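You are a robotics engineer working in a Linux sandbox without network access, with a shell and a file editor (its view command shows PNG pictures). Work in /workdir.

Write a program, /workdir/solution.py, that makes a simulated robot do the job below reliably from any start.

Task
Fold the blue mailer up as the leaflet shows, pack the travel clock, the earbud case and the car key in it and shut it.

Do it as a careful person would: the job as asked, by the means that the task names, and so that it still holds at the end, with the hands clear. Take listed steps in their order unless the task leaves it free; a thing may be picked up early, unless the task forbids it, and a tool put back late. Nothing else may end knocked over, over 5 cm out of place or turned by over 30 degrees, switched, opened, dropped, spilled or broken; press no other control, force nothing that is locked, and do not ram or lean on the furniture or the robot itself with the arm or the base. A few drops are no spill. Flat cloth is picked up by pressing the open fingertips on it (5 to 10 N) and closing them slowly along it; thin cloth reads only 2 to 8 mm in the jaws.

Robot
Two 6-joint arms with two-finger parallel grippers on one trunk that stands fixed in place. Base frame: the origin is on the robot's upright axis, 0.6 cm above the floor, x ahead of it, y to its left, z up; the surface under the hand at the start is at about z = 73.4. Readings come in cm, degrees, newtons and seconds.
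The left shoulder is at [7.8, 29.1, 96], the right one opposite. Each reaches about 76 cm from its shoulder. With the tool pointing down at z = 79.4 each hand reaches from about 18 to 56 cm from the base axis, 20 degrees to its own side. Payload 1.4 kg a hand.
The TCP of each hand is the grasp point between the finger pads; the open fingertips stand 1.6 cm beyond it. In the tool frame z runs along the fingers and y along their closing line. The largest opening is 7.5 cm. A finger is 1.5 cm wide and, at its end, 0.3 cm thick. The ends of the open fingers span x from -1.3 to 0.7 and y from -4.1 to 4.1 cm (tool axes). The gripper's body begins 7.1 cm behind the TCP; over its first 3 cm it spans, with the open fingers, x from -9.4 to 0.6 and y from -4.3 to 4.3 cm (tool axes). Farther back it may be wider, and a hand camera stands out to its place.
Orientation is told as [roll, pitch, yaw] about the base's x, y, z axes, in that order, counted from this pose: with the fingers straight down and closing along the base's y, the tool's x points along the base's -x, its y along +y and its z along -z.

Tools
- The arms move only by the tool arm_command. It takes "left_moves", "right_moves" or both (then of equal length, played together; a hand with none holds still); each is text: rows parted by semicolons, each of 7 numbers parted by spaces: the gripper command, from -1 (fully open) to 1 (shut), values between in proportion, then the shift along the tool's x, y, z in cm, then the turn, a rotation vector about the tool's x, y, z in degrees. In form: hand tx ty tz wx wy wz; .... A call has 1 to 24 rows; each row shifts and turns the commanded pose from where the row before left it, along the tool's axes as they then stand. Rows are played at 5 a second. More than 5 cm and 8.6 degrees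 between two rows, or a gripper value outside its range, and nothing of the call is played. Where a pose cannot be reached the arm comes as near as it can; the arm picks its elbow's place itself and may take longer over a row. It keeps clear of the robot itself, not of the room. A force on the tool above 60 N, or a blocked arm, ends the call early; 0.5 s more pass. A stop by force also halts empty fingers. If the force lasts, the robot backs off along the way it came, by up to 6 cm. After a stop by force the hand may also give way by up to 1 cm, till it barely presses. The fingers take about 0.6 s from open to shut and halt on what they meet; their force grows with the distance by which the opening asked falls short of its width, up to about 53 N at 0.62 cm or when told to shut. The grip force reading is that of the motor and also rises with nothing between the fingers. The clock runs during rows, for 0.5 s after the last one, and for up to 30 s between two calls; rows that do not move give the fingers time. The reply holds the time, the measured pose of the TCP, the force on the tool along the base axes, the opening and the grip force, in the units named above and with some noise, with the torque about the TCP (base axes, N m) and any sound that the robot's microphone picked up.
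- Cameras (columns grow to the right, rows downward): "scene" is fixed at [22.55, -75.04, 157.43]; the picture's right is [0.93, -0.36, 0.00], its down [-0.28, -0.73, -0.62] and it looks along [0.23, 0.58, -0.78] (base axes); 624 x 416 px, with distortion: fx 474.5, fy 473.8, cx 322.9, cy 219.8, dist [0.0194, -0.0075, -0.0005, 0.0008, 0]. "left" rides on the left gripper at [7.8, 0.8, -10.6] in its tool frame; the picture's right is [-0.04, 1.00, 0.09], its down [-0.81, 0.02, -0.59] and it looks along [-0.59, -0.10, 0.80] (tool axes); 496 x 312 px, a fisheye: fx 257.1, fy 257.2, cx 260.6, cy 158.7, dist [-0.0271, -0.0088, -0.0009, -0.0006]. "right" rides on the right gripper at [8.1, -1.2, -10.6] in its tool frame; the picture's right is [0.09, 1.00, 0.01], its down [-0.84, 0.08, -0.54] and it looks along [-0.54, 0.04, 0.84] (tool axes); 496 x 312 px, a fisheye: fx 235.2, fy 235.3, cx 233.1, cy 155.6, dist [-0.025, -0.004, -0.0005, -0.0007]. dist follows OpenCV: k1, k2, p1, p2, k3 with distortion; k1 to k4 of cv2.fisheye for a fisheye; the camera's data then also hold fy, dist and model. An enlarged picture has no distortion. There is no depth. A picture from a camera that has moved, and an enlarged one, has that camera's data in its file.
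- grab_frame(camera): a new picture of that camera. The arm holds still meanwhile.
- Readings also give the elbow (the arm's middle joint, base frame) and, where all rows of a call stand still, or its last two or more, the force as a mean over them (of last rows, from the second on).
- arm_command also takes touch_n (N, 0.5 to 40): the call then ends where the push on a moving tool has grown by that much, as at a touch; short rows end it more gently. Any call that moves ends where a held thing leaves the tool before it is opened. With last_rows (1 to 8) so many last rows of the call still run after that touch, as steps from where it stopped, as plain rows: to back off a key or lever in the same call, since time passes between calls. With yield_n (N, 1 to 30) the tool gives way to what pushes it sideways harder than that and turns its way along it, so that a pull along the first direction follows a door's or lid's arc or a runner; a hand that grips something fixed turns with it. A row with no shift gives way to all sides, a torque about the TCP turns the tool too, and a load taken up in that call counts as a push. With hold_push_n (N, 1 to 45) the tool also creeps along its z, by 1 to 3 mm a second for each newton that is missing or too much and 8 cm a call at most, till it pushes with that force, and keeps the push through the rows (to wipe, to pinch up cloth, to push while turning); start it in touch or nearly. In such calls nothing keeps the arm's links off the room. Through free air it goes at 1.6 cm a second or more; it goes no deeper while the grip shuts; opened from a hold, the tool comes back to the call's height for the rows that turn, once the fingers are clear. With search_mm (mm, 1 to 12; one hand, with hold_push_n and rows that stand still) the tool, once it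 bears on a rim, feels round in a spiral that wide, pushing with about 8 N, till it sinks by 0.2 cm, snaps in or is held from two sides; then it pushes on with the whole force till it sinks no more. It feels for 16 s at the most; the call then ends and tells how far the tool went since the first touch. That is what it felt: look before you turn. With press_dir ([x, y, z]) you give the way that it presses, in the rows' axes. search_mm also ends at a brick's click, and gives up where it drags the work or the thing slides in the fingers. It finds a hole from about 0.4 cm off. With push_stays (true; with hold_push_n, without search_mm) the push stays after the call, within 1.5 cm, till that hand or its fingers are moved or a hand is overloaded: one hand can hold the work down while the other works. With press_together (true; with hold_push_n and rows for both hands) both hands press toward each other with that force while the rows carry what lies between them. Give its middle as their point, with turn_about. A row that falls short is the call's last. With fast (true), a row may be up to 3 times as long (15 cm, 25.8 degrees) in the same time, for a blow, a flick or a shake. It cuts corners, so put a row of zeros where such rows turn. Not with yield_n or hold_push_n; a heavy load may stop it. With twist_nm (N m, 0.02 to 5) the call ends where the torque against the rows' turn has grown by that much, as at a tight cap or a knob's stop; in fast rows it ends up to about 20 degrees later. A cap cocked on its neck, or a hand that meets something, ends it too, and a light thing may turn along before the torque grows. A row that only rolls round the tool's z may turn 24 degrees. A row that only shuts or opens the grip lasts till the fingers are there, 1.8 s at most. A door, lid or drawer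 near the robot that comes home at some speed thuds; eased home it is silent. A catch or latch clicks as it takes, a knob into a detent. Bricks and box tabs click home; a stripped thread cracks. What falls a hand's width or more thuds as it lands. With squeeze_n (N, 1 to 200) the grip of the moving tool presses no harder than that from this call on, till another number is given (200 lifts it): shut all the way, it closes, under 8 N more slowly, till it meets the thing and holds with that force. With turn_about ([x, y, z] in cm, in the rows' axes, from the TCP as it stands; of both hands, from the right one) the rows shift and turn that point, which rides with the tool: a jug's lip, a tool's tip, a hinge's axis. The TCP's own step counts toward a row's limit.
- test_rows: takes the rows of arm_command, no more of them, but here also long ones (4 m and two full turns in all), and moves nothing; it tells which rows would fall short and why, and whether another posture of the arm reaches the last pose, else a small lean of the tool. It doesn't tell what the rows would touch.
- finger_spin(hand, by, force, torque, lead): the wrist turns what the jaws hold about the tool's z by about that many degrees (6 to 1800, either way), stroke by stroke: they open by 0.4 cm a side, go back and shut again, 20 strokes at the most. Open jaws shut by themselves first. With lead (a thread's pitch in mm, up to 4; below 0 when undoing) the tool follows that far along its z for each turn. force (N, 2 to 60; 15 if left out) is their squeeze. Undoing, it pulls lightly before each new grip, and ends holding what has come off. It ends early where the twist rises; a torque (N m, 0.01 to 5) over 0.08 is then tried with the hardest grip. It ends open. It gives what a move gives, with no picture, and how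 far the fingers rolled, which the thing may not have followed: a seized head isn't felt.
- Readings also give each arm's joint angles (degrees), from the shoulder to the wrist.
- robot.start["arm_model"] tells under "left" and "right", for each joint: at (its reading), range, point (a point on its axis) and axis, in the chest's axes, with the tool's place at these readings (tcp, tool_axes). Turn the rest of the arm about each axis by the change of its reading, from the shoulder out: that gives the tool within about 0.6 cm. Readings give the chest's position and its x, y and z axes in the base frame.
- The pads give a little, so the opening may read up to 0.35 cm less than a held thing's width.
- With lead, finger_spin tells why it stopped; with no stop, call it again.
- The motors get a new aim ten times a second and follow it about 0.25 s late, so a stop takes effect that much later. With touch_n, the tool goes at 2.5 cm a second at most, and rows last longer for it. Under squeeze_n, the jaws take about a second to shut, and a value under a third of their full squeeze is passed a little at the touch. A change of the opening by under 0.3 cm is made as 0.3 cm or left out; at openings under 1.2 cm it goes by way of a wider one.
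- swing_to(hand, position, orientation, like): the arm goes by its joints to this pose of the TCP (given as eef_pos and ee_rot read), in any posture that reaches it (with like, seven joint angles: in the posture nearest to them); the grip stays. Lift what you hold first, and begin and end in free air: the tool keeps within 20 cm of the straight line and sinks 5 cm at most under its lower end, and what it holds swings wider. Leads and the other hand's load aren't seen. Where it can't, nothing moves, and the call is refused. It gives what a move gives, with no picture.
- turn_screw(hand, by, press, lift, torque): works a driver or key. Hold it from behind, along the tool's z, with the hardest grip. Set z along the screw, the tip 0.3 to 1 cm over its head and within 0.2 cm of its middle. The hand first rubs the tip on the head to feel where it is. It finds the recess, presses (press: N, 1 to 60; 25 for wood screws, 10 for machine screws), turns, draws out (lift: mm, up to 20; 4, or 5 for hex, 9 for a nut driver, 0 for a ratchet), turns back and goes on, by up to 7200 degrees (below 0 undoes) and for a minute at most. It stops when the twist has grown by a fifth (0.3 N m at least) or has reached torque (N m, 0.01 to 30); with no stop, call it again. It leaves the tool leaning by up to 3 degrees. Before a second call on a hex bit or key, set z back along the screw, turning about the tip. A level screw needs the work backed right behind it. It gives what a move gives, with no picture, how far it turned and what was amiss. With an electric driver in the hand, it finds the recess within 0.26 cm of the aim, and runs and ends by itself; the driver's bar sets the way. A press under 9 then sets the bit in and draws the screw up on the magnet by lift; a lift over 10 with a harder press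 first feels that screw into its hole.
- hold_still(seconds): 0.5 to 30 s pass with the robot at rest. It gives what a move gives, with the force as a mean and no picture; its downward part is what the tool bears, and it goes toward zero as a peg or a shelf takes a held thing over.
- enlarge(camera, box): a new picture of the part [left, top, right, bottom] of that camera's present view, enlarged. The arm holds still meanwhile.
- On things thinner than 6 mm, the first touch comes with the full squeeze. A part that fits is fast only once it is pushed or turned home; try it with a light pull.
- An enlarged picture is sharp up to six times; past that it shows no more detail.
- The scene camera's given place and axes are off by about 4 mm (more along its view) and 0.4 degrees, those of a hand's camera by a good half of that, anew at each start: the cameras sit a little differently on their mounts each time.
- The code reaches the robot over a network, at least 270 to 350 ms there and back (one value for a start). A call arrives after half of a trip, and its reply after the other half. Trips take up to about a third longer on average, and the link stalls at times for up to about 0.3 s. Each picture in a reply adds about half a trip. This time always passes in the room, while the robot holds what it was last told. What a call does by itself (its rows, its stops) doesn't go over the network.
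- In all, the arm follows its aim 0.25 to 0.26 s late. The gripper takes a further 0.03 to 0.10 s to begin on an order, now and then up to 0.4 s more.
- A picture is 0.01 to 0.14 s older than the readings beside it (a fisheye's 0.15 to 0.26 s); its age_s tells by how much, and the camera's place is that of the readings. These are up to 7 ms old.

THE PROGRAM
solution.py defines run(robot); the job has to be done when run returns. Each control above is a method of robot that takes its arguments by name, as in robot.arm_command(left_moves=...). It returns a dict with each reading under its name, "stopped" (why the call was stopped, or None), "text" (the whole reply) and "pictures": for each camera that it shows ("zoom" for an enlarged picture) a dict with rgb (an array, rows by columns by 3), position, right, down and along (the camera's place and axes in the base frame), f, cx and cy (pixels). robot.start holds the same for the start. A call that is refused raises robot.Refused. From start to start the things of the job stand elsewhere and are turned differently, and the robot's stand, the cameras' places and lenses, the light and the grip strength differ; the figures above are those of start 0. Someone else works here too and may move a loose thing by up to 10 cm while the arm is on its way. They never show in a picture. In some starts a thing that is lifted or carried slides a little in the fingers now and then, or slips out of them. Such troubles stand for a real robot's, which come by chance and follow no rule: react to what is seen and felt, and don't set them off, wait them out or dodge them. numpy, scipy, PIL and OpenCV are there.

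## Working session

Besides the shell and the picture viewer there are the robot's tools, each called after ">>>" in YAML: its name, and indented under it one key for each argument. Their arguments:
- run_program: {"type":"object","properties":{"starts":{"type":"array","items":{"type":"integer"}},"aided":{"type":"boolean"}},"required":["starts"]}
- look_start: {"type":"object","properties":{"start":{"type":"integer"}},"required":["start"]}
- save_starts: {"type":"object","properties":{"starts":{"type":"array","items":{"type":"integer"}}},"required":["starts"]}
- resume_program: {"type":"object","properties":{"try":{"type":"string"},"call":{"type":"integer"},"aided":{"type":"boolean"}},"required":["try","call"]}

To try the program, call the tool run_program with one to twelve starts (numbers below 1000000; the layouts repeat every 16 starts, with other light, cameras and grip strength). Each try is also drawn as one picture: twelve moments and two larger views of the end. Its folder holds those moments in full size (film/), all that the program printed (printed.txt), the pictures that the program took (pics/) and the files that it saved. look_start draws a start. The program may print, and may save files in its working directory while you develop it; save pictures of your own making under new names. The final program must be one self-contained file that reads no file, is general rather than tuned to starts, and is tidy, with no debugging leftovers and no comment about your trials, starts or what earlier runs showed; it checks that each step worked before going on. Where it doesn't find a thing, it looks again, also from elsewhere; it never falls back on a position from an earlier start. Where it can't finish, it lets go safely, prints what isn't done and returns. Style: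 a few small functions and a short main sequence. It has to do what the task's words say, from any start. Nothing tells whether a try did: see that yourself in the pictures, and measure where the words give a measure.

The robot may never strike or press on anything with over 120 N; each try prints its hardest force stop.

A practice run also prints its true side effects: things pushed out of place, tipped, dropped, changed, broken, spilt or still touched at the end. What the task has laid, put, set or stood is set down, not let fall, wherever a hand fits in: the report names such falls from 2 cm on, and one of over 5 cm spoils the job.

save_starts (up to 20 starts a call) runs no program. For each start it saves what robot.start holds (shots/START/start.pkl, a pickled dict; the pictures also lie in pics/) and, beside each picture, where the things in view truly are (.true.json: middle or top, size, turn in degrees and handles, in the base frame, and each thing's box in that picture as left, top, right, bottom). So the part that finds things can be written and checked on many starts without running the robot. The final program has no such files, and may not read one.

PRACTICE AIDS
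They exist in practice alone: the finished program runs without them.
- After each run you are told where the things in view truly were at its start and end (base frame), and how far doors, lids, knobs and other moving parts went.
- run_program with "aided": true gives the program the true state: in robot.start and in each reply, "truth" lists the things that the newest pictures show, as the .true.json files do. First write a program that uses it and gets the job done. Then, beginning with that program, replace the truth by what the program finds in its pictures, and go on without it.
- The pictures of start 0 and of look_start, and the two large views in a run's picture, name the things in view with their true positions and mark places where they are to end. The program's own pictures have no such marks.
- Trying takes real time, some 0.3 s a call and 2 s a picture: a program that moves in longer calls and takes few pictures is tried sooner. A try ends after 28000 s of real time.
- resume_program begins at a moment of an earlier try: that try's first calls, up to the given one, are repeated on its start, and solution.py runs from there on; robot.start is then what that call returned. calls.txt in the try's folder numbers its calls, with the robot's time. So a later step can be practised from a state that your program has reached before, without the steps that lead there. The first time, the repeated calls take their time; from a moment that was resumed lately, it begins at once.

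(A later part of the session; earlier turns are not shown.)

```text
truly, at the start (base frame, cm): blue mailer middle [33.4, -5.0, 73.8], turned -154.0 degrees; travel clock middle [43.1, 26.6, 74.6], turned -70.0 degrees; blue mailer inside top [33.6, -5.3, 73.9], turned -154.0 degrees; earbud case middle [24.6, -55.1, 74.6], turned -145.0 degrees; car key middle [26.9, 30.9, 74.5], turned -154.0 degrees; blue mailer front wall middle [29.4, 3.1, 73.8], turned to 0.0 degrees (shut 90.0, open 0.0); blue mailer left front ear middle [40.3, 8.4, 73.8], turned to -0.0 degrees (shut 90.0, open 0.0); blue mailer right back ear middle [26.5, -18.4, 73.8], turned to 0.0 degrees (shut 90.0, open 0.0); blue mailer right outer wall middle [21.8, -10.8, 73.8], turned to -0.0 degrees (shut 90.0, open 0.0); blue mailer right lid wing middle [31.5, -26.0, 73.8], turned to 0.0 degrees (shut 90.0, open 0.0); blue mailer back wall middle [37.5, -13.1, 73.8], turned to -0.0 degrees (shut 90.0, open 0.0); blue mailer left outer wall middle [45.1, 0.8, 73.8], turned to -0.0 degrees (shut 90.0, open 0.0); blue mailer right wall top middle [18.7, -12.3, 73.8], turned to -0.0 degrees (shut 90.0, open 0.0); blue mailer right front ear middle [18.6, -2.4, 73.8], turned to -0.0 degrees (shut 90.0, open 0.0); blue mailer left wall top middle [48.2, 2.3, 73.8], turned to 0.0 degrees (shut 90.0, open 0.0); blue mailer right inner wall middle [15.6, -13.8, 73.8], turned to 0.0 degrees (shut 90.0, open 0.0)
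truly, at the end (base frame, cm): blue mailer middle [40.1, -0.9, 73.8], turned -93.0 degrees; blue mailer right wall top middle [39.6, -10.4, 80.1], turned to 82.4 degrees (shut 90.0, open 0.0); blue mailer left wall top middle [40.6, 8.6, 80.1], turned to 81.5 degrees (shut 90.0, open 0.0); blue mailer right front ear middle [36.3, -10.2, 76.8], turned to 89.5 degrees (shut 90.0, open 0.0); blue mailer right outer wall middle [39.6, -10.7, 77.0], turned to 89.6 degrees (shut 90.0, open 0.0); blue mailer right lid wing middle [39.7, -9.4, 77.5], turned to 92.7 degrees (shut 90.0, open 0.0); blue mailer right inner wall middle [39.7, -10.0, 77.1], turned to 96.9 degrees (shut 90.0, open 0.0); blue mailer left outer wall middle [40.6, 9.0, 77.0], turned to 89.6 degrees (shut 90.0, open 0.0); blue mailer left lid wing middle [40.6, 7.7, 77.5], turned to 91.8 degrees (shut 90.0, open 0.0); blue mailer left inner wall middle [40.6, 8.3, 77.1], turned to 97.8 degrees (shut 90.0, open 0.0); blue mailer lid middle [40.1, -0.9, 79.8], turned to 91.1 degrees (shut 90.0, open 0.0); blue mailer front wall middle [34.2, -0.6, 76.9], turned to 89.2 degrees (shut 90.0, open 0.0); blue mailer tuck flap middle [34.5, -0.6, 76.8], turned to 88.5 degrees (shut 90.0, open 0.0); blue mailer back wall middle [45.9, -1.2, 76.9], turned to 91.2 degrees (shut 90.0, open 0.0)
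truly, parts that move: blue mailer front wall turns from 90 (shut) to 0 (open) degrees: 0 at the start, 0 to 91.2 on the way, 89.2 at the end; blue mailer left front ear turns from 90 (shut) to 0 (open) degrees: -0 at the start, -0 to 164.6 on the way, 89.5 at the end; blue mailer right back ear turns from 90 (shut) to 0 (open) degrees: 0 at the start, -78.9 to 160.6 on the way, 89.5 at the end; blue mailer right outer wall turns from 90 (shut) to 0 (open) degrees: -0 at the start, -0 to 90.4 on the way, 89.6 at the end; blue mailer right lid wing turns from 90 (shut) to 0 (open) degrees: 0 at the start, 0 to 172 on the way, 92.7 at the end; blue mailer back wall turns from 90 (shut) to 0 (open) degrees: -0 at the start, -0.1 to 161.9 on the way, 91.2 at the end; blue mailer left outer wall turns from 90 (shut) to 0 (open) degrees: -0 at the start, -0 to 90.4 on the way, 89.6 at the end; blue mailer right wall top turns from 90 (shut) to 0 (open) degrees: -0 at the start, -1.3 to 95.2 on the way, 82.4 at the end
To pack the earbud case: the earbud case has moved
The mailer is folded, packed and shut.

start 75: the program ran to its end; ended at 1501 s after 761 calls; force stops 0; side effects: none; picture: runs/108_start75/film.png
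truly, at the start (base frame, cm): blue mailer middle [45.9, -11.2, 73.2], turned 137.0 degrees; travel clock middle [58.8, 10.3, 73.9], turned -103.0 degrees; blue mailer inside top [45.7, -11.5, 73.3], turned 137.0 degrees; earbud case middle [44.0, -40.5, 74.1], turned 80.0 degrees; car key middle [39.7, 19.7, 73.9], turned -140.0 degrees; blue mailer right inner wall middle [31.3, 2.3, 73.2], turned to -0.0 degrees (shut 90.0, open 0.0); blue mailer right wall top middle [33.9, 0.0, 73.2], turned to -0.0 degrees (shut 90.0, open 0.0); blue mailer right outer wall middle [36.4, -2.4, 73.2], turned to -0.0 degrees (shut 90.0, open 0.0); blue mailer right front ear middle [43.1, 3.5, 73.2], turned to -0.0 degrees (shut 90.0, open 0.0); blue mailer right lid wing middle [25.6, -16.9, 73.2], turned to -0.0 degrees (shut 90.0, open 0.0); blue mailer right back ear middle [31.0, -9.5, 73.2], turned to -0.0 degrees (shut 90.0, open 0.0); blue mailer lid middle [33.7, -24.4, 73.2], turned to -0.0 degrees (shut 90.0, open 0.0); blue mailer back wall middle [39.8, -17.9, 73.2], turned to -0.0 degrees (shut 90.0, open 0.0); blue mailer tuck flap middle [27.9, -30.6, 73.2], turned to -0.0 degrees (shut 90.0, open 0.0); blue mailer front wall middle [52.1, -4.6, 73.2], turned to 0.0 degrees (shut 90.0, open 0.0); blue mailer left lid wing middle [41.8, -31.9, 73.2], turned to 0.0 degrees (shut 90.0, open 0.0)
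truly, at the end (base frame, cm): blue mailer middle [41.5, -0.4, 73.2], turned -90.0 degrees; blue mailer left wall top middle [41.5, 9.1, 79.6], turned to 81.6 degrees (shut 90.0, open 0.0); blue mailer right wall top middle [41.5, -9.9, 79.6], turned to 81.9 degrees (shut 90.0, open 0.0); blue mailer left outer wall middle [41.5, 9.5, 76.4], turned to 89.6 degrees (shut 90.0, open 0.0); blue mailer left inner wall middle [41.5, 8.8, 76.5], turned to 97.7 degrees (shut 90.0, open 0.0); blue mailer right outer wall middle [41.5, -10.2, 76.4], turned to 89.6 degrees (shut 90.0, open 0.0); blue mailer right lid wing middle [41.5, -9.0, 76.9], turned to 92.5 degrees (shut 90.0, open 0.0); blue mailer right inner wall middle [41.5, -9.5, 76.5], turned to 97.4 degrees (shut 90.0, open 0.0); blue mailer lid middle [41.5, -0.4, 79.3], turned to 91.1 degrees (shut 90.0, open 0.0); blue mailer front wall middle [35.5, -0.4, 76.3], turned to 89.2 degrees (shut 90.0, open 0.0); blue mailer tuck flap middle [35.8, -0.4, 76.2], turned to 88.5 degrees (shut 90.0, open 0.0); blue mailer back wall middle [47.3, -0.4, 76.4], turned to 91.2 degrees (shut 90.0, open 0.0)
truly, parts that move: blue mailer right inner wall turns from 90 (shut) to 0 (open) degrees: -0 at the start, -0 to 100.1 on the way, 97.4 at the end; blue mailer right wall top turns from 90 (shut) to 0 (open) degrees: -0 at the start, -1.6 to 93.9 on the way, 81.9 at the end; blue mailer right outer wall turns from 90 (shut) to 0 (open) degrees: -0 at the start, -0.4 to 90.3 on the way, 89.6 at the end; blue mailer right front ear turns from 90 (shut) to 0 (open) degrees: -0 at the start, -0 to 165.8 on the way, 89.5 at the end; blue mailer right lid wing turns from 90 (shut) to 0 (open) degrees: -0 at the start, -0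 to 172 on the way, 92.5 at the end; blue mailer right back ear turns from 90 (shut) to 0 (open) degrees: -0 at the start, -78.9 to 161.9 on the way, 89.5 at the end; blue mailer lid turns from 90 (shut) to 0 (open) degrees: -0 at the start, -35.3 to 91.1 on the way, 91.1 at the end; blue mailer back wall turns from 90 (shut) to 0 (open) degrees: -0 at the start, -0 to 161.8 on the way, 91.2 at the end
The mailer is folded, packed and shut.

start 77: the program ran to its end; ended at 1414 s after 756 calls; force stops 0; side effects: none; picture: runs/108_start77/film.png
truly, at the start (base frame, cm): blue mailer middle [40.8, 1.5, 75.0], turned -86.0 degrees; travel clock middle [44.5, -29.0, 75.7], turned -151.0 degrees; blue mailer inside top [41.2, 1.6, 75.1], turned -86.0 degrees; earbud case middle [36.4, 42.0, 75.8], turned 107.0 degrees; car key middle [43.4, 33.3, 75.7], turned -76.0 degrees; blue mailer right front ear middle [32.6, -11.1, 75.0], turned to -0.0 degrees (shut 90.0, open 0.0); blue mailer left inner wall middle [39.5, 21.4, 75.0], turned to 0.0 degrees (shut 90.0, open 0.0); blue mailer left wall top middle [39.8, 18.0, 75.0], turned to 0.0 degrees (shut 90.0, open 0.0); blue mailer right outer wall middle [41.6, -11.4, 75.0], turned to -0.0 degrees (shut 90.0, open 0.0); blue mailer left front ear middle [31.1, 13.1, 75.0], turned to -0.0 degrees (shut 90.0, open 0.0); blue mailer left outer wall middle [40.0, 14.5, 75.0], turned to -0.0 degrees (shut 90.0, open 0.0); blue mailer right wall top middle [41.8, -14.9, 75.0], turned to 0.0 degrees (shut 90.0, open 0.0); blue mailer front wall middle [31.8, 1.0, 75.0], turned to 0.0 degrees (shut 90.0, open 0.0); blue mailer right inner wall middle [42.0, -18.3, 75.0], turned to 0.0 degrees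 (shut 90.0, open 0.0); blue mailer right back ear middle [50.5, -10.0, 75.0], turned to 0.0 degrees (shut 90.0, open 0.0); blue mailer left back ear middle [48.9, 14.2, 75.0], turned to 0.0 degrees (shut 90.0, open 0.0)
truly, at the end (base frame, cm): blue mailer middle [41.1, -0.1, 75.0], turned -88.0 degrees; blue mailer right wall top middle [41.4, -9.6, 81.3], turned to 81.0 degrees (shut 90.0, open 0.0); blue mailer left wall top middle [40.7, 9.4, 81.3], turned to 82.5 degrees (shut 90.0, open 0.0); blue mailer right outer wall middle [41.4, -9.9, 78.1], turned to 89.6 degrees (shut 90.0, open 0.0); blue mailer right inner wall middle [41.4, -9.2, 78.3], turned to 98.3 degrees (shut 90.0, open 0.0); blue mailer left outer wall middle [40.7, 9.8, 78.1], turned to 89.6 degrees (shut 90.0, open 0.0); blue mailer left lid wing middle [40.8, 8.5, 78.7], turned to 91.8 degrees (shut 90.0, open 0.0); blue mailer left inner wall middle [40.7, 9.0, 78.2], turned to 96.8 degrees (shut 90.0, open 0.0); blue mailer lid middle [41.1, -0.1, 81.0], turned to 91.2 degrees (shut 90.0, open 0.0); blue mailer front wall middle [35.1, -0.3, 78.1], turned to 89.3 degrees (shut 90.0, open 0.0); blue mailer tuck flap middle [35.4, -0.3, 78.0], turned to 88.4 degrees (shut 90.0, open 0.0); blue mailer back wall middle [46.9, 0.1, 78.1], turned to 91.1 degrees (shut 90.0, open 0.0)
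truly, parts that move: blue mailer right front ear turns from 90 (shut) to 0 (open) degrees: -0 at the start, -0 to 169.9 on the way, 89.5 at the end; blue mailer left inner wall turns from 90 (shut) to 0 (open) degrees: 0 at the start, 0 to 100 on the way, 96.8 at the end; blue mailer left wall top turns from 90 (shut) to 0 (open) degrees: 0 at the start, -2 to 96.1 on the way, 82.5 at the end; blue mailer right outer wall turns from 90 (shut) to 0 (open) degrees: -0 at the start, -0.2 to 90.4 on the way, 89.6 at the end; blue mailer left front ear turns from 90 (shut) to 0 (open) degrees: -0 at the start, -0 to 165.4 on the way, 89.5 at the end; blue mailer left outer wall turns from 90 (shut) to 0 (open) degrees: -0 at the start, -0 to 90.2 on the way, 89.6 at the end; blue mailer right wall top turns from 90 (shut) to 0 (open) degrees: 0 at the start, -2.1 to 97.8 on the way, 81 at the end; blue mailer front wall turns from 90 (shut) to 0 (open) degrees: 0 at the start, 0 to 90.8 on the way, 89.3 at the end
The mailer is folded, packed and shut.

start 80: the program ran to its end; ended at 1342 s after 704 calls; force stops 0; side effects: none; picture: runs/108_start80/film.png
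truly, at the start (base frame, cm): blue mailer middle [46.4, -9.7, 73.6], turned -19.0 degrees; travel clock middle [44.8, -46.6, 74.3], turned -26.0 degrees; blue mailer inside top [46.5, -9.3, 73.7], turned -19.0 degrees; earbud case middle [61.3, 28.1, 74.4], turned 6.0 degrees; car key middle [39.0, 36.4, 74.3], turned -29.0 degrees; blue mailer left lid wing middle [41.9, 10.9, 73.6], turned to 0.0 degrees (shut 90.0, open 0.0); blue mailer left back ear middle [37.9, 2.7, 73.6], turned to 0.0 degrees (shut 90.0, open 0.0); blue mailer lid middle [52.3, 7.3, 73.6], turned to -0.0 degrees (shut 90.0, open 0.0); blue mailer left front ear middle [32.0, -14.1, 73.6], turned to -0.0 degrees (shut 90.0, open 0.0); blue mailer tuck flap middle [55.0, 15.3, 73.6], turned to -0.0 degrees (shut 90.0, open 0.0); blue mailer left wall top middle [30.8, -4.3, 73.6], turned to -0.0 degrees (shut 90.0, open 0.0); blue mailer left inner wall middle [27.6, -3.2, 73.6], turned to 0.0 degrees (shut 90.0, open 0.0); blue mailer left outer wall middle [34.1, -5.4, 73.6], turned to -0.0 degrees (shut 90.0, open 0.0); blue mailer back wall middle [49.4, -1.1, 73.6], turned to -0.0 degrees (shut 90.0, open 0.0); blue mailer front wall middle [43.4, -18.2, 73.6], turned to 0.0 degrees (shut 90.0, open 0.0); blue mailer right lid wing middle [62.7, 3.7, 73.6], turned to 0.0 degrees (shut 90.0, open 0.0)
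truly, at the end (base frame, cm): blue mailer middle [41.1, 0.4, 73.6], turned -87.0 degrees; blue mailer left wall top middle [40.5, 9.9, 79.9], turned to 81.6 degrees (shut 90.0, open 0.0); blue mailer right wall top middle [41.6, -9.1, 79.9], turned to 82.7 degrees (shut 90.0, open 0.0); blue mailer right outer wall middle [41.6, -9.5, 76.8], turned to 89.6 degrees (shut 90.0, open 0.0); blue mailer right lid wing middle [41.6, -8.2, 77.3], turned to 92.2 degrees (shut 90.0, open 0.0); blue mailer left outer wall middle [40.5, 10.2, 76.8], turned to 89.6 degrees (shut 90.0, open 0.0); blue mailer right inner wall middle [41.6, -8.8, 76.9], turned to 96.6 degrees (shut 90.0, open 0.0); blue mailer left inner wall middle [40.5, 9.5, 76.9], turned to 97.7 degrees (shut 90.0, open 0.0); blue mailer front wall middle [35.1, 0.0, 76.7], turned to 89.2 degrees (shut 90.0, open 0.0); blue mailer lid middle [41.1, 0.4, 79.6], turned to 91.1 degrees (shut 90.0, open 0.0); blue mailer back wall middle [46.9, 0.7, 76.7], turned to 91.2 degrees (shut 90.0, open 0.0)
truly, parts that move: blue mailer left lid wing turns from 90 (shut) to 0 (open) degrees: 0 at the start, 0 to 172 on the way, 92.4 at the end; blue mailer left back ear turns from 90 (shut) to 0 (open) degrees: 0 at the start, -78.9 to 163.1 on the way, 89.5 at the end; blue mailer lid turns from 90 (shut) to 0 (open) degrees: -0 at the start, -34.4 to 91.1 on the way, 91.1 at the end; blue mailer left front ear turns from 90 (shut) to 0 (open) degrees: -0 at the start, -0 to 166.2 on the way, 89.5 at the end; blue mailer tuck flap turns from 90 (shut) to 0 (open) degrees: -0 at the start, -37.2 to 110.3 on the way, 88.5 at the end; blue mailer left wall top turns from 90 (shut) to 0 (open) degrees: -0 at the start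, -0.8 to 96.8 on the way, 81.6 at the end; blue mailer left inner wall turns from 90 (shut) to 0 (open) degrees: 0 at the start, -0.1 to 109.2 on the way, 97.7 at the end; blue mailer left outer wall turns from 90 (shut) to 0 (open) degrees: -0 at the start, -0 to 90.4 on the way, 89.6 at the end
To pack the earbud case: the earbud case lay too far out to take
The mailer is folded, packed and shut.

start 81: the program ran to its end; ended at 1406 s after 739 calls; force stops 0; side effects: none; picture: runs/108_start81/film.png
truly, at the start (base frame, cm): blue mailer middle [38.7, 1.2, 74.9], turned 134.0 degrees; travel clock middle [47.5, 41.3, 75.7], turned -116.0 degrees; blue mailer inside top [38.5, 0.9, 75.0], turned 134.0 degrees; earbud case middle [32.5, 33.0, 75.9], turned -58.0 degrees; car key middle [49.3, -26.0, 75.6], turned 49.0 degrees; blue mailer right front ear middle [36.7, 16.1, 74.9], turned to -0.0 degrees (shut 90.0, open 0.0); blue mailer right wall top middle [27.3, 13.0, 74.9], turned to 0.0 degrees (shut 90.0, open 0.0); blue mailer right inner wall middle [24.9, 15.5, 74.9], turned to 0.0 degrees (shut 90.0, open 0.0); blue mailer right outer wall middle [29.7, 10.5, 74.9], turned to -0.0 degrees (shut 90.0, open 0.0); blue mailer lid middle [25.8, -11.3, 74.9], turned to -0.0 degrees (shut 90.0, open 0.0); blue mailer back wall middle [32.2, -5.1, 74.9], turned to -0.0 degrees (shut 90.0, open 0.0); blue mailer right lid wing middle [18.1, -3.4, 74.9], turned to 0.0 degrees (shut 90.0, open 0.0); blue mailer front wall middle [45.2, 7.4, 74.9], turned to 0.0 degrees (shut 90.0, open 0.0); blue mailer right back ear middle [23.9, 3.7, 74.9], turned to 0.0 degrees (shut 90.0, open 0.0); blue mailer tuck flap middle [19.7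, -17.2, 74.9], turned to -0.0 degrees (shut 90.0, open 0.0); blue mailer left lid wing middle [33.5, -19.3, 74.9], turned to 0.0 degrees (shut 90.0, open 0.0)
truly, at the end (base frame, cm): blue mailer left wall top middle [40.4, 9.4, 81.3], turned to 80.6 degrees (shut 90.0, open 0.0); blue mailer right wall top middle [39.3, -9.6, 81.2], turned to 81.2 degrees (shut 90.0, open 0.0); blue mailer left outer wall middle [40.5, 9.8, 78.1], turned to 89.6 degrees (shut 90.0, open 0.0); blue mailer left lid wing middle [40.4, 8.5, 78.6], turned to 92.1 degrees (shut 90.0, open 0.0); blue mailer right outer wall middle [39.2, -9.9, 78.1], turned to 89.6 degrees (shut 90.0, open 0.0); blue mailer left inner wall middle [40.4, 9.0, 78.2], turned to 98.7 degrees (shut 90.0, open 0.0); blue mailer right lid wing middle [39.4, -8.7, 78.6], turned to 91.4 degrees (shut 90.0, open 0.0); blue mailer right inner wall middle [39.3, -9.2, 78.2], turned to 98.0 degrees (shut 90.0, open 0.0); blue mailer lid middle [39.9, -0.1, 81.0], turned to 91.2 degrees (shut 90.0, open 0.0); blue mailer front wall middle [33.9, 0.3, 78.0], turned to 89.2 degrees (shut 90.0, open 0.0); blue mailer back wall middle [45.7, -0.4, 78.1], turned to 91.1 degrees (shut 90.0, open 0.0)
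truly, parts that move: blue mailer right front ear turns from 90 (shut) to 0 (open) degrees: -0 at the start, -0 to 164.5 on the way, 89.5 at the end; blue mailer right wall top turns from 90 (shut) to 0 (open) degrees: 0 at the start, -1.7 to 94.9 on the way, 81.2 at the end; blue mailer right inner wall turns from 90 (shut) to 0 (open) degrees: 0 at the start, -0.1 to 99.6 on the way, 98 at the end; blue mailer right outer wall turns from 90 (shut) to 0 (open) degrees: -0 at the start, -0 to 90.3 on the way, 89.6 at the end; blue mailer lid turns from 90 (shut) to 0 (open) degrees: -0 at the start, -34.5 to 91.2 on the way, 91.2 at the end; blue mailer back wall turns from 90 (shut) to 0 (open) degrees: -0 at the start, -0.2 to 161.8 on the way, 91.1 at the end; blue mailer right lid wing turns from 90 (shut) to 0 (open) degrees: 0 at the start, 0 to 172 on the way, 91.4 at the end; blue mailer front wall turns from 90 (shut) to 0 (open) degrees: 0 at the start, 0 to 90.5 on the way, 89.2 at the end
The mailer is folded, packed and shut.

start 82: the program ran to its end; ended at 1582 s after 796 calls; force stops 0; side effects: none; picture: runs/108_start82/film.png
truly, at the start (base frame, cm): blue mailer middle [41.0, -8.5, 74.6], turned 156.0 degrees; travel clock middle [41.0, 29.2, 75.3], turned 43.0 degrees; blue mailer inside top [40.8, -8.8, 74.7], turned 156.0 degrees; earbud case middle [32.4, -47.2, 75.4], turned -59.0 degrees; car key middle [48.2, 14.0, 75.3], turned 43.0 degrees; blue mailer lid middle [33.6, -24.8, 74.6], turned to -0.0 degrees (shut 90.0, open 0.0); blue mailer back wall middle [37.2, -16.7, 74.6], turned to -0.0 degrees (shut 90.0, open 0.0); blue mailer right front ear middle [33.6, 4.6, 74.6], turned to -0.0 degrees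 (shut 90.0, open 0.0); blue mailer right inner wall middle [22.8, -0.3, 74.6], turned to 0.0 degrees (shut 90.0, open 0.0); blue mailer right wall top middle [25.9, -1.7, 74.6], turned to 0.0 degrees (shut 90.0, open 0.0); blue mailer right outer wall middle [29.1, -3.1, 74.6], turned to -0.0 degrees (shut 90.0, open 0.0); blue mailer right lid wing middle [23.5, -20.4, 74.6], turned to 0.0 degrees (shut 90.0, open 0.0); blue mailer tuck flap middle [30.1, -32.6, 74.6], turned to -0.0 degrees (shut 90.0, open 0.0); blue mailer right back ear middle [26.2, -11.6, 74.6], turned to 0.0 degrees (shut 90.0, open 0.0); blue mailer left lid wing middle [43.6, -29.4, 74.6], turned to 0.0 degrees (shut 90.0, open 0.0); blue mailer left back ear middle [48.3, -21.6, 74.6], turned to 0.0 degrees (shut 90.0, open 0.0)
truly, at the end (base frame, cm): blue mailer middle [34.6, 2.8, 74.6], turned -97.0 degrees; blue mailer left wall top middle [35.7, 12.3, 80.9], turned to 81.2 degrees (shut 90.0, open 0.0); blue mailer right wall top middle [33.5, -6.6, 80.9], turned to 80.5 degrees (shut 90.0, open 0.0); blue mailer left lid wing middle [35.7, 11.4, 78.3], turned to 92.3 degrees (shut 90.0, open 0.0); blue mailer left outer wall middle [35.7, 12.6, 77.7], turned to 89.6 degrees (shut 90.0, open 0.0); blue mailer left inner wall middle [35.7, 11.9, 77.9], turned to 98.0 degrees (shut 90.0, open 0.0); blue mailer right outer wall middle [33.5, -7.0, 77.7], turned to 89.6 degrees (shut 90.0, open 0.0); blue mailer right lid wing middle [33.7, -5.8, 78.3], turned to 91.9 degrees (shut 90.0, open 0.0); blue mailer right inner wall middle [33.6, -6.3, 77.9], turned to 98.7 degrees (shut 90.0, open 0.0); blue mailer lid middle [34.7, 2.8, 80.6], turned to 91.1 degrees (shut 90.0, open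 0.0); blue mailer front wall middle [28.7, 3.5, 77.7], turned to 89.2 degrees (shut 90.0, open 0.0); blue mailer tuck flap middle [29.0, 3.5, 77.6], turned to 88.5 degrees (shut 90.0, open 0.0); blue mailer back wall middle [40.4, 2.1, 77.7], turned to 91.2 degrees (shut 90.0, open 0.0)
truly, parts that move: blue mailer lid turns from 90 (shut) to 0 (open) degrees: -0 at the start, -33.2 to 91.1 on the way, 91.1 at the end; blue mailer back wall turns from 90 (shut) to 0 (open) degrees: -0 at the start, -0.1 to 161.3 on the way, 91.2 at the end; blue mailer right front ear turns from 90 (shut) to 0 (open) degrees: -0 at the start, -0 to 165.2 on the way, 89.5 at the end; blue mailer right inner wall turns from 90 (shut) to 0 (open) degrees: 0 at the start, 0 to 109.5 on the way, 98.7 at the end; blue mailer right wall top turns from 90 (shut) to 0 (open) degrees: 0 at the start, -1.7 to 94.4 on the way, 80.5 at the end; blue mailer right outer wall turns from 90 (shut) to 0 (open) degrees: -0 at the start, -0 to 90.4 on the way, 89.6 at the end; blue mailer right lid wing turns from 90 (shut) to 0 (open) degrees: 0 at the start, 0 to 172 on the way, 91.9 at the end; blue mailer tuck flap turns from 90 (shut) to 0 (open) degrees: -0 at the start, -37.7 to 124.4 on the way, 88.5 at the end
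To pack the car key: the car key is not in the jaws
To pack the car key: the car key has moved
The mailer is folded, packed and shut.
```

```bash
cd /workdir; ls runs/108_start73 | head; cat runs/108_start73/printed.txt; tail -80 runs/108_start73/calls.txt | cut -c1-200
```

```text
calls.txt
film
film.png
pics
printed.txt
solution.py
Stopped: could not fold the lid's wing. Not done: shut the lid.
646 1238.5 s grab_frame
647 1240.5 s arm_command
648 1240.8 s grab_frame
649 1241.2 s enlarge
650 1243.8 s arm_command
651 1249.5 s arm_command
652 1250.9 s arm_command
653 1252.3 s arm_command
654 1256.4 s arm_command
655 1258.2 s arm_command
656 1260.4 s arm_command
657 1267.0 s arm_command
658 1269.4 s arm_command
659 1269.7 s grab_frame
660 1271.4 s arm_command
661 1271.7 s grab_frame
662 1273.7 s arm_command
663 1274.0 s grab_frame
664 1274.5 s enlarge
665 1277.7 s arm_command
666 1283.9 s arm_command
667 1285.1 s arm_command
668 1286.6 s arm_command
669 1290.4 s arm_command
670 1292.2 s arm_command
671 1294.3 s arm_command
672 1300.0 s arm_command
673 1302.4 s arm_command
674 1302.8 s grab_frame
675 1304.5 s arm_command
676 1304.9 s grab_frame
677 1306.9 s arm_command
678 1307.2 s grab_frame
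679 1307.7 s enlarge
680 1310.0 s arm_command
681 1316.2 s arm_command
682 1317.5 s arm_command
683 1319.0 s arm_command
684 1322.8 s arm_command
685 1324.7 s arm_command
686 1326.7 s arm_command
687 1332.5 s arm_command
688 1335.4 s arm_command
689 1335.7 s grab_frame
690 1337.5 s arm_command
691 1337.9 s grab_frame
692 1339.9 s arm_command
693 1340.3 s grab_frame
694 1340.8 s enlarge
695 1343.2 s arm_command
696 1349.6 s arm_command
697 1351.0 s arm_command
698 1352.4 s arm_command
699 1356.2 s arm_command
700 1358.1 s arm_command
701 1360.1 s arm_command
702 1366.0 s arm_command
703 1368.8 s arm_command
704 1369.1 s grab_frame
705 1370.9 s arm_command
706 1371.3 s grab_frame
707 1373.3 s arm_command
708 1373.7 s grab_frame
709 1374.1 s enlarge
710 1376.2 s arm_command
711 1382.4 s arm_command
712 1383.6 s arm_command
713 1385.1 s arm_command
714 1388.9 s arm_command
715 1390.7 s arm_command
716 1392.7 s arm_command
717 1398.5 s arm_command
718 1401.5 s arm_command
719 1401.8 s grab_frame
720 1403.7 s arm_command
721 1404.0 s grab_frame
722 1405.9 s arm_command
723 1406.2 s grab_frame
724 1406.7 s enlarge
725 1409.8 s arm_command
```

```bash
cd /workdir; grep -n "^def \|^class " src/8_pack.py src/9_main.py; sed -n '/^def fold_wing/,$p' src/8_pack.py; cat src/9_main.py
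```

```text
src/8_pack.py:7:def grasps(c, thing, lean):
src/8_pack.py:16:def rake(c, thing):
src/8_pack.py:27:def pick_up(c, name, choose, height):
src/8_pack.py:51:def check_load(c, hand, name):
src/8_pack.py:55:def set_down(c, hand, k, height, slack):
src/8_pack.py:71:def fairway(c):
src/8_pack.py:82:def put_aside(c, name):
src/8_pack.py:109:def elbow_room(c, name, hand, k):
src/8_pack.py:116:def lies_within(c, name, u=10.5, v=7):
src/8_pack.py:121:def slot(c, name, z=.95, gap=0):
src/8_pack.py:125:def handy(c, name):
src/8_pack.py:134:def spread(c, hand, name):
src/8_pack.py:143:def packed(c, name):
src/8_pack.py:147:def pack(c, name):
src/8_pack.py:168:def make_room(c):
src/8_pack.py:184:def lid_angle(c, far):
src/8_pack.py:189:def fold_wing(c):
src/8_pack.py:211:def crease_flap(c):
src/8_pack.py:228:def shut(c):
src/9_main.py:6:def work(c, *steps, tries=5):
src/9_main.py:21:def withdraw(c, keep=()):
src/9_main.py:30:def bent(c, least, *names):
src/9_main.py:35:def facing(c):
src/9_main.py:39:def lay_ready(c):
src/9_main.py:47:def raise_walls(c):
src/9_main.py:55:def ear_steps(c):
src/9_main.py:60:def fold_ears(c):
src/9_main.py:65:def lock_sides(c):
src/9_main.py:73:def pack_things(c):
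src/9_main.py:80:def close_lid(c):
src/9_main.py:97:def run(robot):
def fold_wing(c):
    """Sweep the wing round against the lid and squeeze it there, so that it springs back to a right angle."""
    def upright(lid):
        return fold('lid', {'back': UPRIGHT, 'lid': lid}) @ inv(fold('back', {'back': 90}))

    def at(angle, lid=0, off=0, away=0):
        point = spot('wing+', [90, 0, angle], 12.7, 18 + angle / 70, -.25 - off) + [away, 0, 0]
        gap = max(0, np.interp(angle, [100, 160], [7.6, 6.3]) - point[1])
        return on(upright(lid), key(point, (60, 0), 180, gap, -1))

    def squeeze(gap, away=0):
        return on(upright(0), key([5.8 + .84 * away, 5.75 + .3 * gap, 14.5 + .54 * away], (57, 0), 180, gap))
    hold_front(c, 10)
    start, lid = max(0, c.angle('wing+') - 10), lid_angle(c, 6)
    c.travel('r', at(start, lid, 2.5, 5))
    c.go('r', at(start, lid, 2.5), wait=1)
    c.go('r', *[at(a, np.interp(a, [90, 140], [3, 0])) for a in np.linspace(start, 155, 15)])
    c.go('r', squeeze(0), wait=4, squeeze_n=200)
    c.go('r', *[squeeze(3)] * 3, squeeze(3, 7))
    c.expect({'wing+': 93, 'lid': -2})


def crease_flap(c):
    """Take the lid's flap between the jaws and bend it forward."""
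    def at(flap, lid=0, gap=0, away=0):
        T = fold('flap', {'back': UPRIGHT, 'lid': lid, 'flap': flap}) @ inv(fold('back', {'back': 90}))
        return on(T, key([5.3 + away, 5.9, 20.6], (60, 0), 180, gap))
    hold_front(c, 10)
    flap, lid = c.angle('flap'), lid_angle(c, 14)
    c.travel('r', at(flap, lid, 4, 6))
    c.go('r', at(flap, lid, 4), at(flap, lid), wait=3, squeeze_n=200)
    c.check_grip('r', 'flap')
    c.go('r', *[at(flap + (112 - flap) * s, lid - (30 + lid) * s * s) for s in np.linspace(0, 1, 12)], wait=1)
    c.go('r', *[at(112 - 55 * s, 21 * s * s - 30) for s in np.linspace(0, 1, 6)], *[at(57, -9, 3)] * 3,
         at(57, -9, 3, 7))
    c.held[c.hand('r')] = None
    c.expect({'flap': 52, 'lid': -9})


def shut(c):
    """While the left hand backs the box, one finger of the right tucks the flap in and the other lowers the lid."""
    def backing(off=0, away=0):
        return key([.3 - away, 6.7 + off, 2.8 + .3 * away], (-58, 5))

    def astride(lid, flap, off=0):
        point = spot('flap', [90, lid, flap], 0, 28.1, -.35 - off)
        point[2] = max(point[2], 7.2)
        span = spot('lid', [90, lid], 0, 20.1, -.2) - point
        roll = min(np.interp(lid, [0, 60], [-10, 8]), -np.degrees(np.arctan2(span[2], span[1])))
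        k = key(point, (np.interp(lid, [0, 50], [45, 25]), 0), 0, min(7.4, np.linalg.norm(span)), 1)
        return on(about(point, [-roll, 0, 0]), k)
    release_front(c)
    c.count['shut'] += 1
    lid, flap, tucked, home = c.angle('lid'), c.angle('flap'), 106 + 4 * c.count['shut'], astride(91, 50)
    c.travel('l', backing(2.5, 8))
    c.go('l', backing(2), backing(), wait=1)
    if lid < 70:
        c.travel('r', astride(lid, flap, 2.5))
        c.go('r', *[astride(*angles) for angles in np.linspace((lid, flap), (42, flap + 10), 8)])
        c.follow('r', *[astride(42, tucked + (flap + 10 - tucked) * s * s) for s in np.linspace(1, 0, 7)])
        c.follow('l', backing(), backing())
        c.follow('r', *[astride(a, np.interp(a, [62, 70, 78, 91], [tucked, 106, 75, 50]))
                        for a in (*range(46, 80, 4), 85)])
    else:
        c.travel('r', shifted(home, 0, 0, 7))
    c.go('r', home, home._replace(push=(0, 0, -5)), step=1, wait=1)
    c.arms.relax()
    c.go('r', home, shifted(home, 0, 0, 1), shifted(home, 0, 0, 6))
    c.go('l', backing(2.5), backing(2.5, 8))
    c.expect({'lid': 90, 'flap': 90})


# ---------------------------------------------------------------- the job

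Step = namedtuple('Step', 'what done do')


def work(c, *steps, tries=5):
    """Again and again do the first of the steps that the cameras do not show as done."""
    counts = dict.fromkeys(steps, 0)
    while step := next((s for s in steps if not s.done()), None):
        counts[step] += 1
        if counts[step] > tries:
            raise Stuck('could not ' + step.what)
        try:
            step.do(c)
        except Stuck as why:
            print('To %s: %s' % (step.what, why))
            withdraw(c, keep=('mailer', 'base'))
        c.look()


def withdraw(c, keep=()):
    """Let go of all but what is to be kept, and draw the hands away from the work."""
    c.arms.relax()
    for hand in map(c.hand, 'rl'):
        if c.held[hand] not in keep and (c.held[hand] or c.arms.pose(hand)[2, 3] < c.level + 21):
            with suppress(Stuck):
                c.let_go(hand)


def bent(c, least, *names):
    """A test of whether the named hinges are bent by more than this in all."""
    return lambda: sum(map(c.angle, names)) > least


def facing(c):
    return Step('turn the mailer to the robot', lambda: at_station(c, FACING), face_robot)


def lay_ready(c):
    c.mirrored = bool(abs(yaw_of(c.box)) > 90)
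    for name in SLOTS:
        work(c, Step('move the %s out of the way' % name, lambda: fairway(c).query(c.things[name].place)[0] > 7,
                     partial(put_aside, name=name)), tries=8)
    work(c, Step('slide the blank into reach', lambda: at_station(c, LAID, 2.5, 6), shove), tries=12)


def raise_walls(c):
    work(c, Step('lift the front wall', bent(c, 15, 'front'), prise_front))
    work(c, Step("lift the lid's flap", bent(c, 15, 'back', 'lid', 'flap'), prise_flap),
         Step('raise the back wall', bent(c, 36, 'back'), raise_back),
         Step('crease the back wall', lambda: c.angle('back') > 75 and 'base' not in c.held.values(), crease_back))
    work(c, Step('raise the front wall', bent(c, 42, 'front'), raise_front), facing(c))


def ear_steps(c):
    return [Step('fold the %s ear' % wall, bent(c, 65, wall + ' ear+'), partial(fold_ear, wall=wall))
            for wall in ('back', 'front')]


def fold_ears(c):
    for c.mirrored in (c.mirrored, not c.mirrored):
        work(c, facing(c), *ear_steps(c))


def lock_sides(c):
    rolled = bent(c, 255, 'outer+', 'top+', 'inner+')
    for c.mirrored in (c.mirrored, not c.mirrored):
        work(c, facing(c), Step('lift the side flap', bent(c, 11, 'outer+', 'top+', 'inner+'), prise_side),
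             Step('raise the side wall', lambda: 2 * c.angle('outer+') + c.angle('inner+') > 42, raise_side),
             Step('lock the side wall', lambda: c.count['tabs', c.mirrored] > 1 and rolled(), lock_side))


def pack_things(c):
    steps = [Step('pack the ' + name, partial(packed, c, name), partial(pack, name=name)) for name in SLOTS]
    work(c, facing(c), *steps, tries=10)
    for c.mirrored in (c.mirrored, not c.mirrored):
        work(c, facing(c), Step('make room by the side wall', lambda: c.count['room', c.mirrored], make_room))


def close_lid(c):
    for c.mirrored in (c.mirrored, not c.mirrored):
        work(c, facing(c), Step("fold the lid's wing", bent(c, 80, 'wing+'), fold_wing))
    work(c, Step("crease the lid's flap", lambda: c.angle('flap') > (35 if c.angle('lid') < 40 else 75), crease_flap),
         Step('shut the lid', bent(c, 178, 'back', 'lid'), shut))


STAGES = (('find the mailer', calibrate),
          ('find the three things', survey),
          ('lay the blank ready', lay_ready),
          ('raise the front and back walls', raise_walls),
          ('fold the ears in', fold_ears),
          ('lock the side walls', lock_sides),
          ('pack the three things', pack_things),
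          ('shut the lid', close_lid))


def run(robot):
    c = Cell(robot)
    for index, (_, stage) in enumerate(STAGES):
        try:
            stage(c)
        except (Stuck, robot.Refused) as why:
            print('Stopped: %s. Not done: %s.' % (why, '; '.join(what for what, _ in STAGES[index:])))
            return withdraw(c)
    print('The mailer is folded, packed and shut.')
```

View /workdir/runs/108_start73/film.png

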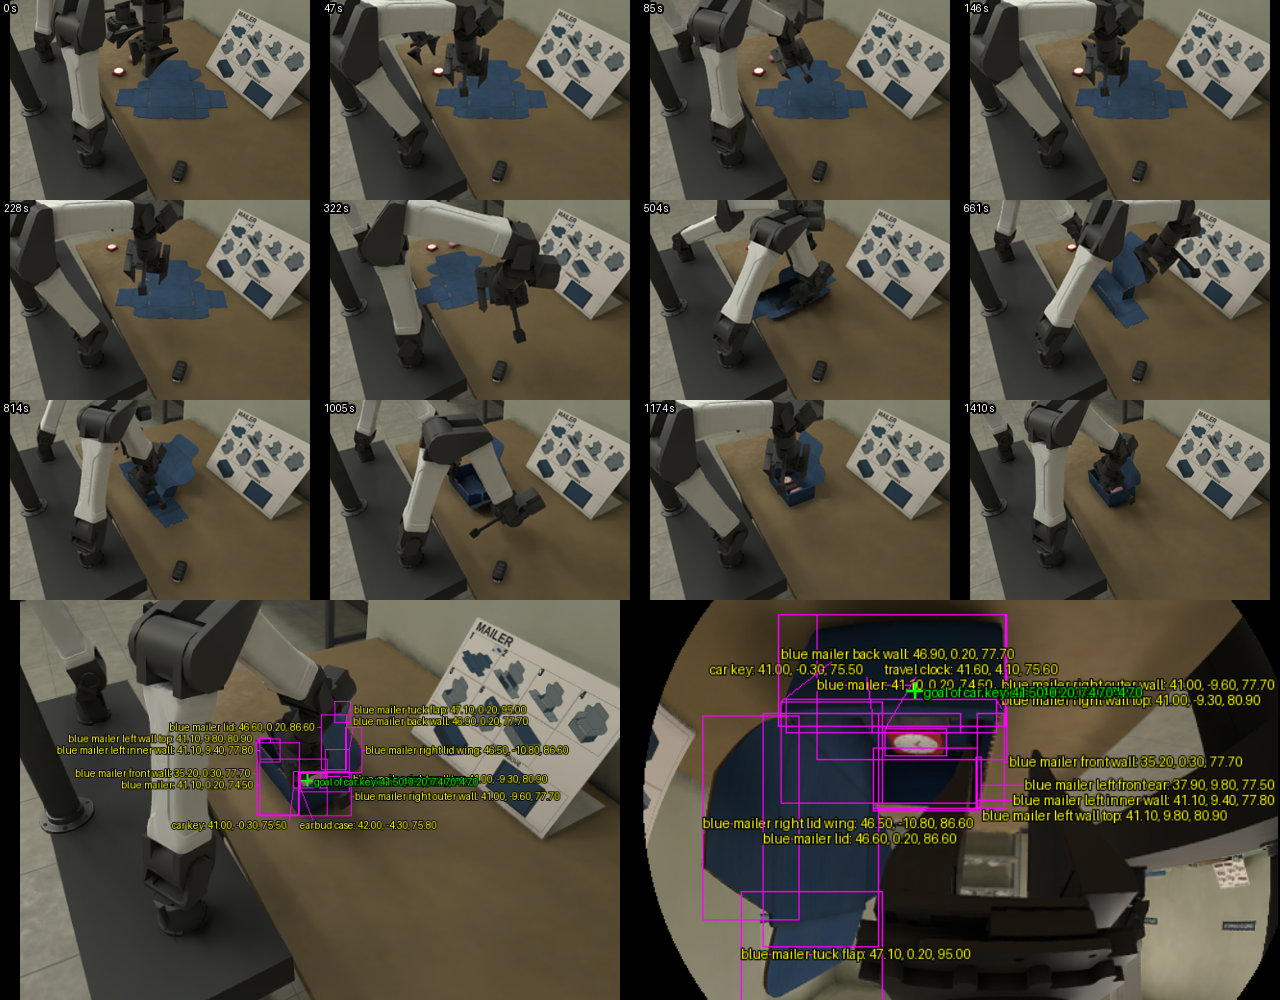

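```bash
cd /workdir; cat dev/pm.py; ls runs/108_start73/pics | tail -120 | tr '\n' ' '; cat dev/build.py
```

```text
"""pm.py run n n ... : montage of the run's own pictures by call number"""
import sys,glob,cv2,numpy as np
from PIL import Image
OFF=1; ims=[]; run=None; W=520; cols=4
for a in sys.argv[1:]:
    if '_' in a: run=a; continue
    if a[0]=='w': W=int(a[1:]); cols=2000//W; continue
    C=[int(l.split()[0]) for l in open('/workdir/runs/%s/calls.txt'%run) if l.split()[-1] in('enlarge','grab_frame')]; F=sorted(glob.glob('/workdir/runs/%s/pics/*.png'%run),key=lambda f:int(f.split('/')[-1].split('_')[0])); f=F[C.index(int(a))-len(C)]; i=np.array(Image.open(f).convert('RGB')); s=min(W/i.shape[1],W*.72/i.shape[0])
    ims.append(cv2.putText(np.uint8(255*(cv2.resize(i,None,fx=s,fy=s,interpolation=cv2.INTER_AREA)/255)**.75),a,(2,14),0,.5,(255,255,0)))
H=max(i.shape[0] for i in ims); cols=min(cols,len(ims)); O=np.zeros((H*-(-len(ims)//cols),W*cols,3),'u1')
for k,i in enumerate(ims): O[k//cols*H:,k%cols*W:][:i.shape[0],:i.shape[1]]=i
Image.fromarray(O).save('/workdir/pics/a.png')
595_right.json 595_right.png 597_right.json 597_right.png 598_zoom.json 598_zoom.png 601_right.json 601_right.png 603_right.json 603_right.png 605_left.json 605_left.png 607_left.json 607_left.png 608_zoom.json 608_zoom.png 610_left.json 610_left.png 621_right.json 621_right.png 623_right.json 623_right.png 625_left.json 625_left.png 627_left.json 627_left.png 628_zoom.json 628_zoom.png 630_left.json 630_left.png 640_right.json 640_right.png 643_right.json 643_right.png 645_left.json 645_left.png 647_left.json 647_left.png 648_zoom.json 648_zoom.png 654_right.json 654_right.png 664_left.json 664_left.png 666_left.json 666_left.png 668_right.json 668_right.png 671_right.json 671_right.png 672_zoom.json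 672_zoom.png 677_right.json 677_right.png 679_right.json 679_right.png 681_left.json 681_left.png 683_left.json 683_left.png 684_zoom.json 684_zoom.png 689_left.json 689_left.png 691_left.json 691_left.png 693_right.json 693_right.png 695_right.json 695_right.png 696_zoom.json 696_zoom.png 702_left.json 702_left.png 705_left.json 705_left.png 707_left.json 707_left.png 708_zoom.json 708_zoom.png 718_left.json 718_left.png 720_left.json 720_left.png 722_left.json 722_left.png 723_zoom.json 723_zoom.png 734_left.json 734_left.png 736_left.json 736_left.png 738_left.json 738_left.png 739_zoom.json 739_zoom.png 749_left.json 749_left.png 751_left.json 751_left.png 753_left.json 753_left.png 754_zoom.json 754_zoom.png 764_left.json 764_left.png 766_left.json 766_left.png 769_left.json 769_left.png 770_zoom.json 770_zoom.png 780_left.json 780_left.png 782_left.json 782_left.png 784_left.json 784_left.png 785_zoom.json 785_zoom.png """build.py [final] [R=run:call] [TRUTH=box,things,table] [WATCH=fn,..] [STOP=words,..] [X=extra.py]"""
import sys,glob,pickle
o=dict(a.split('=',1) for a in sys.argv[1:] if '=' in a)
s=''.join(open(f).read() for f in sorted(glob.glob('/workdir/src/*.py')))
if 'final' not in sys.argv:
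    st=None
    if 'R' in o:
        st=[pickle.load(open(glob.glob('/workdir/runs/%s*/states.pkl'%r)[0] if '_' not in r else '/workdir/runs/%s/states.pkl'%r,'rb'))[int(n)] for r,n in (x.split(':') for x in o['R'].split(','))]
    if 'def survey' not in s: s=s.replace("STAGES = (","def survey(c): pass\nSTAGES = (")
    L=lambda k,d='':[w.replace('_',' ') if k=='STOP' else w for w in o.get(k,d).split(',') if w]
    s+='\nRESUME=%r\nTRUTH=%r;WATCH=%r;STOP=%r;SAVE=%s;EYE_SET=%s\n'%(st,L('TRUTH'),L('WATCH'),L('STOP'),o.get('SAVE',1),o.get('EYES','(1,0)'))
    s+=open('/workdir/dev/hooks.py').read()+(open(o['X']).read() if 'X' in o else '')
open('/workdir/solution.py','w').write(s)
```

```bash
cd /workdir; diff solution.py runs/108_start73/solution.py && echo same; grep -n "grab_frame\|enlarge" runs/108_start73/calls.txt | tail -45 | cut -d: -f2 | tr '\n' ';'; python3 dev/pm.py w500 108_start73 644 646 648 649 659 661 663 664 674 676 678 679 719 721 723 724
```

```text
same
584 1113.5 s grab_frame;586 1115.8 s grab_frame;588 1120.2 s grab_frame;590 1122.7 s grab_frame;591 1123.1 s enlarge;597 1141.4 s grab_frame;607 1165.7 s grab_frame;609 1168.0 s grab_frame;611 1172.3 s grab_frame;613 1174.7 s grab_frame;614 1175.2 s enlarge;619 1189.3 s grab_frame;621 1191.6 s grab_frame;623 1195.8 s grab_frame;625 1198.2 s grab_frame;626 1198.6 s enlarge;631 1213.7 s grab_frame;633 1216.1 s grab_frame;635 1220.3 s grab_frame;637 1222.6 s grab_frame;638 1223.1 s enlarge;644 1236.3 s grab_frame;646 1238.5 s grab_frame;648 1240.8 s grab_frame;649 1241.2 s enlarge;659 1269.7 s grab_frame;661 1271.7 s grab_frame;663 1274.0 s grab_frame;664 1274.5 s enlarge;674 1302.8 s grab_frame;676 1304.9 s grab_frame;678 1307.2 s grab_frame;679 1307.7 s enlarge;689 1335.7 s grab_frame;691 1337.9 s grab_frame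;693 1340.3 s grab_frame;694 1340.8 s enlarge;704 1369.1 s grab_frame;706 1371.3 s grab_frame;708 1373.7 s grab_frame;709 1374.1 s enlarge;719 1401.8 s grab_frame;721 1404.0 s grab_frame;723 1406.2 s grab_frame;724 1406.7 s enlarge;
```

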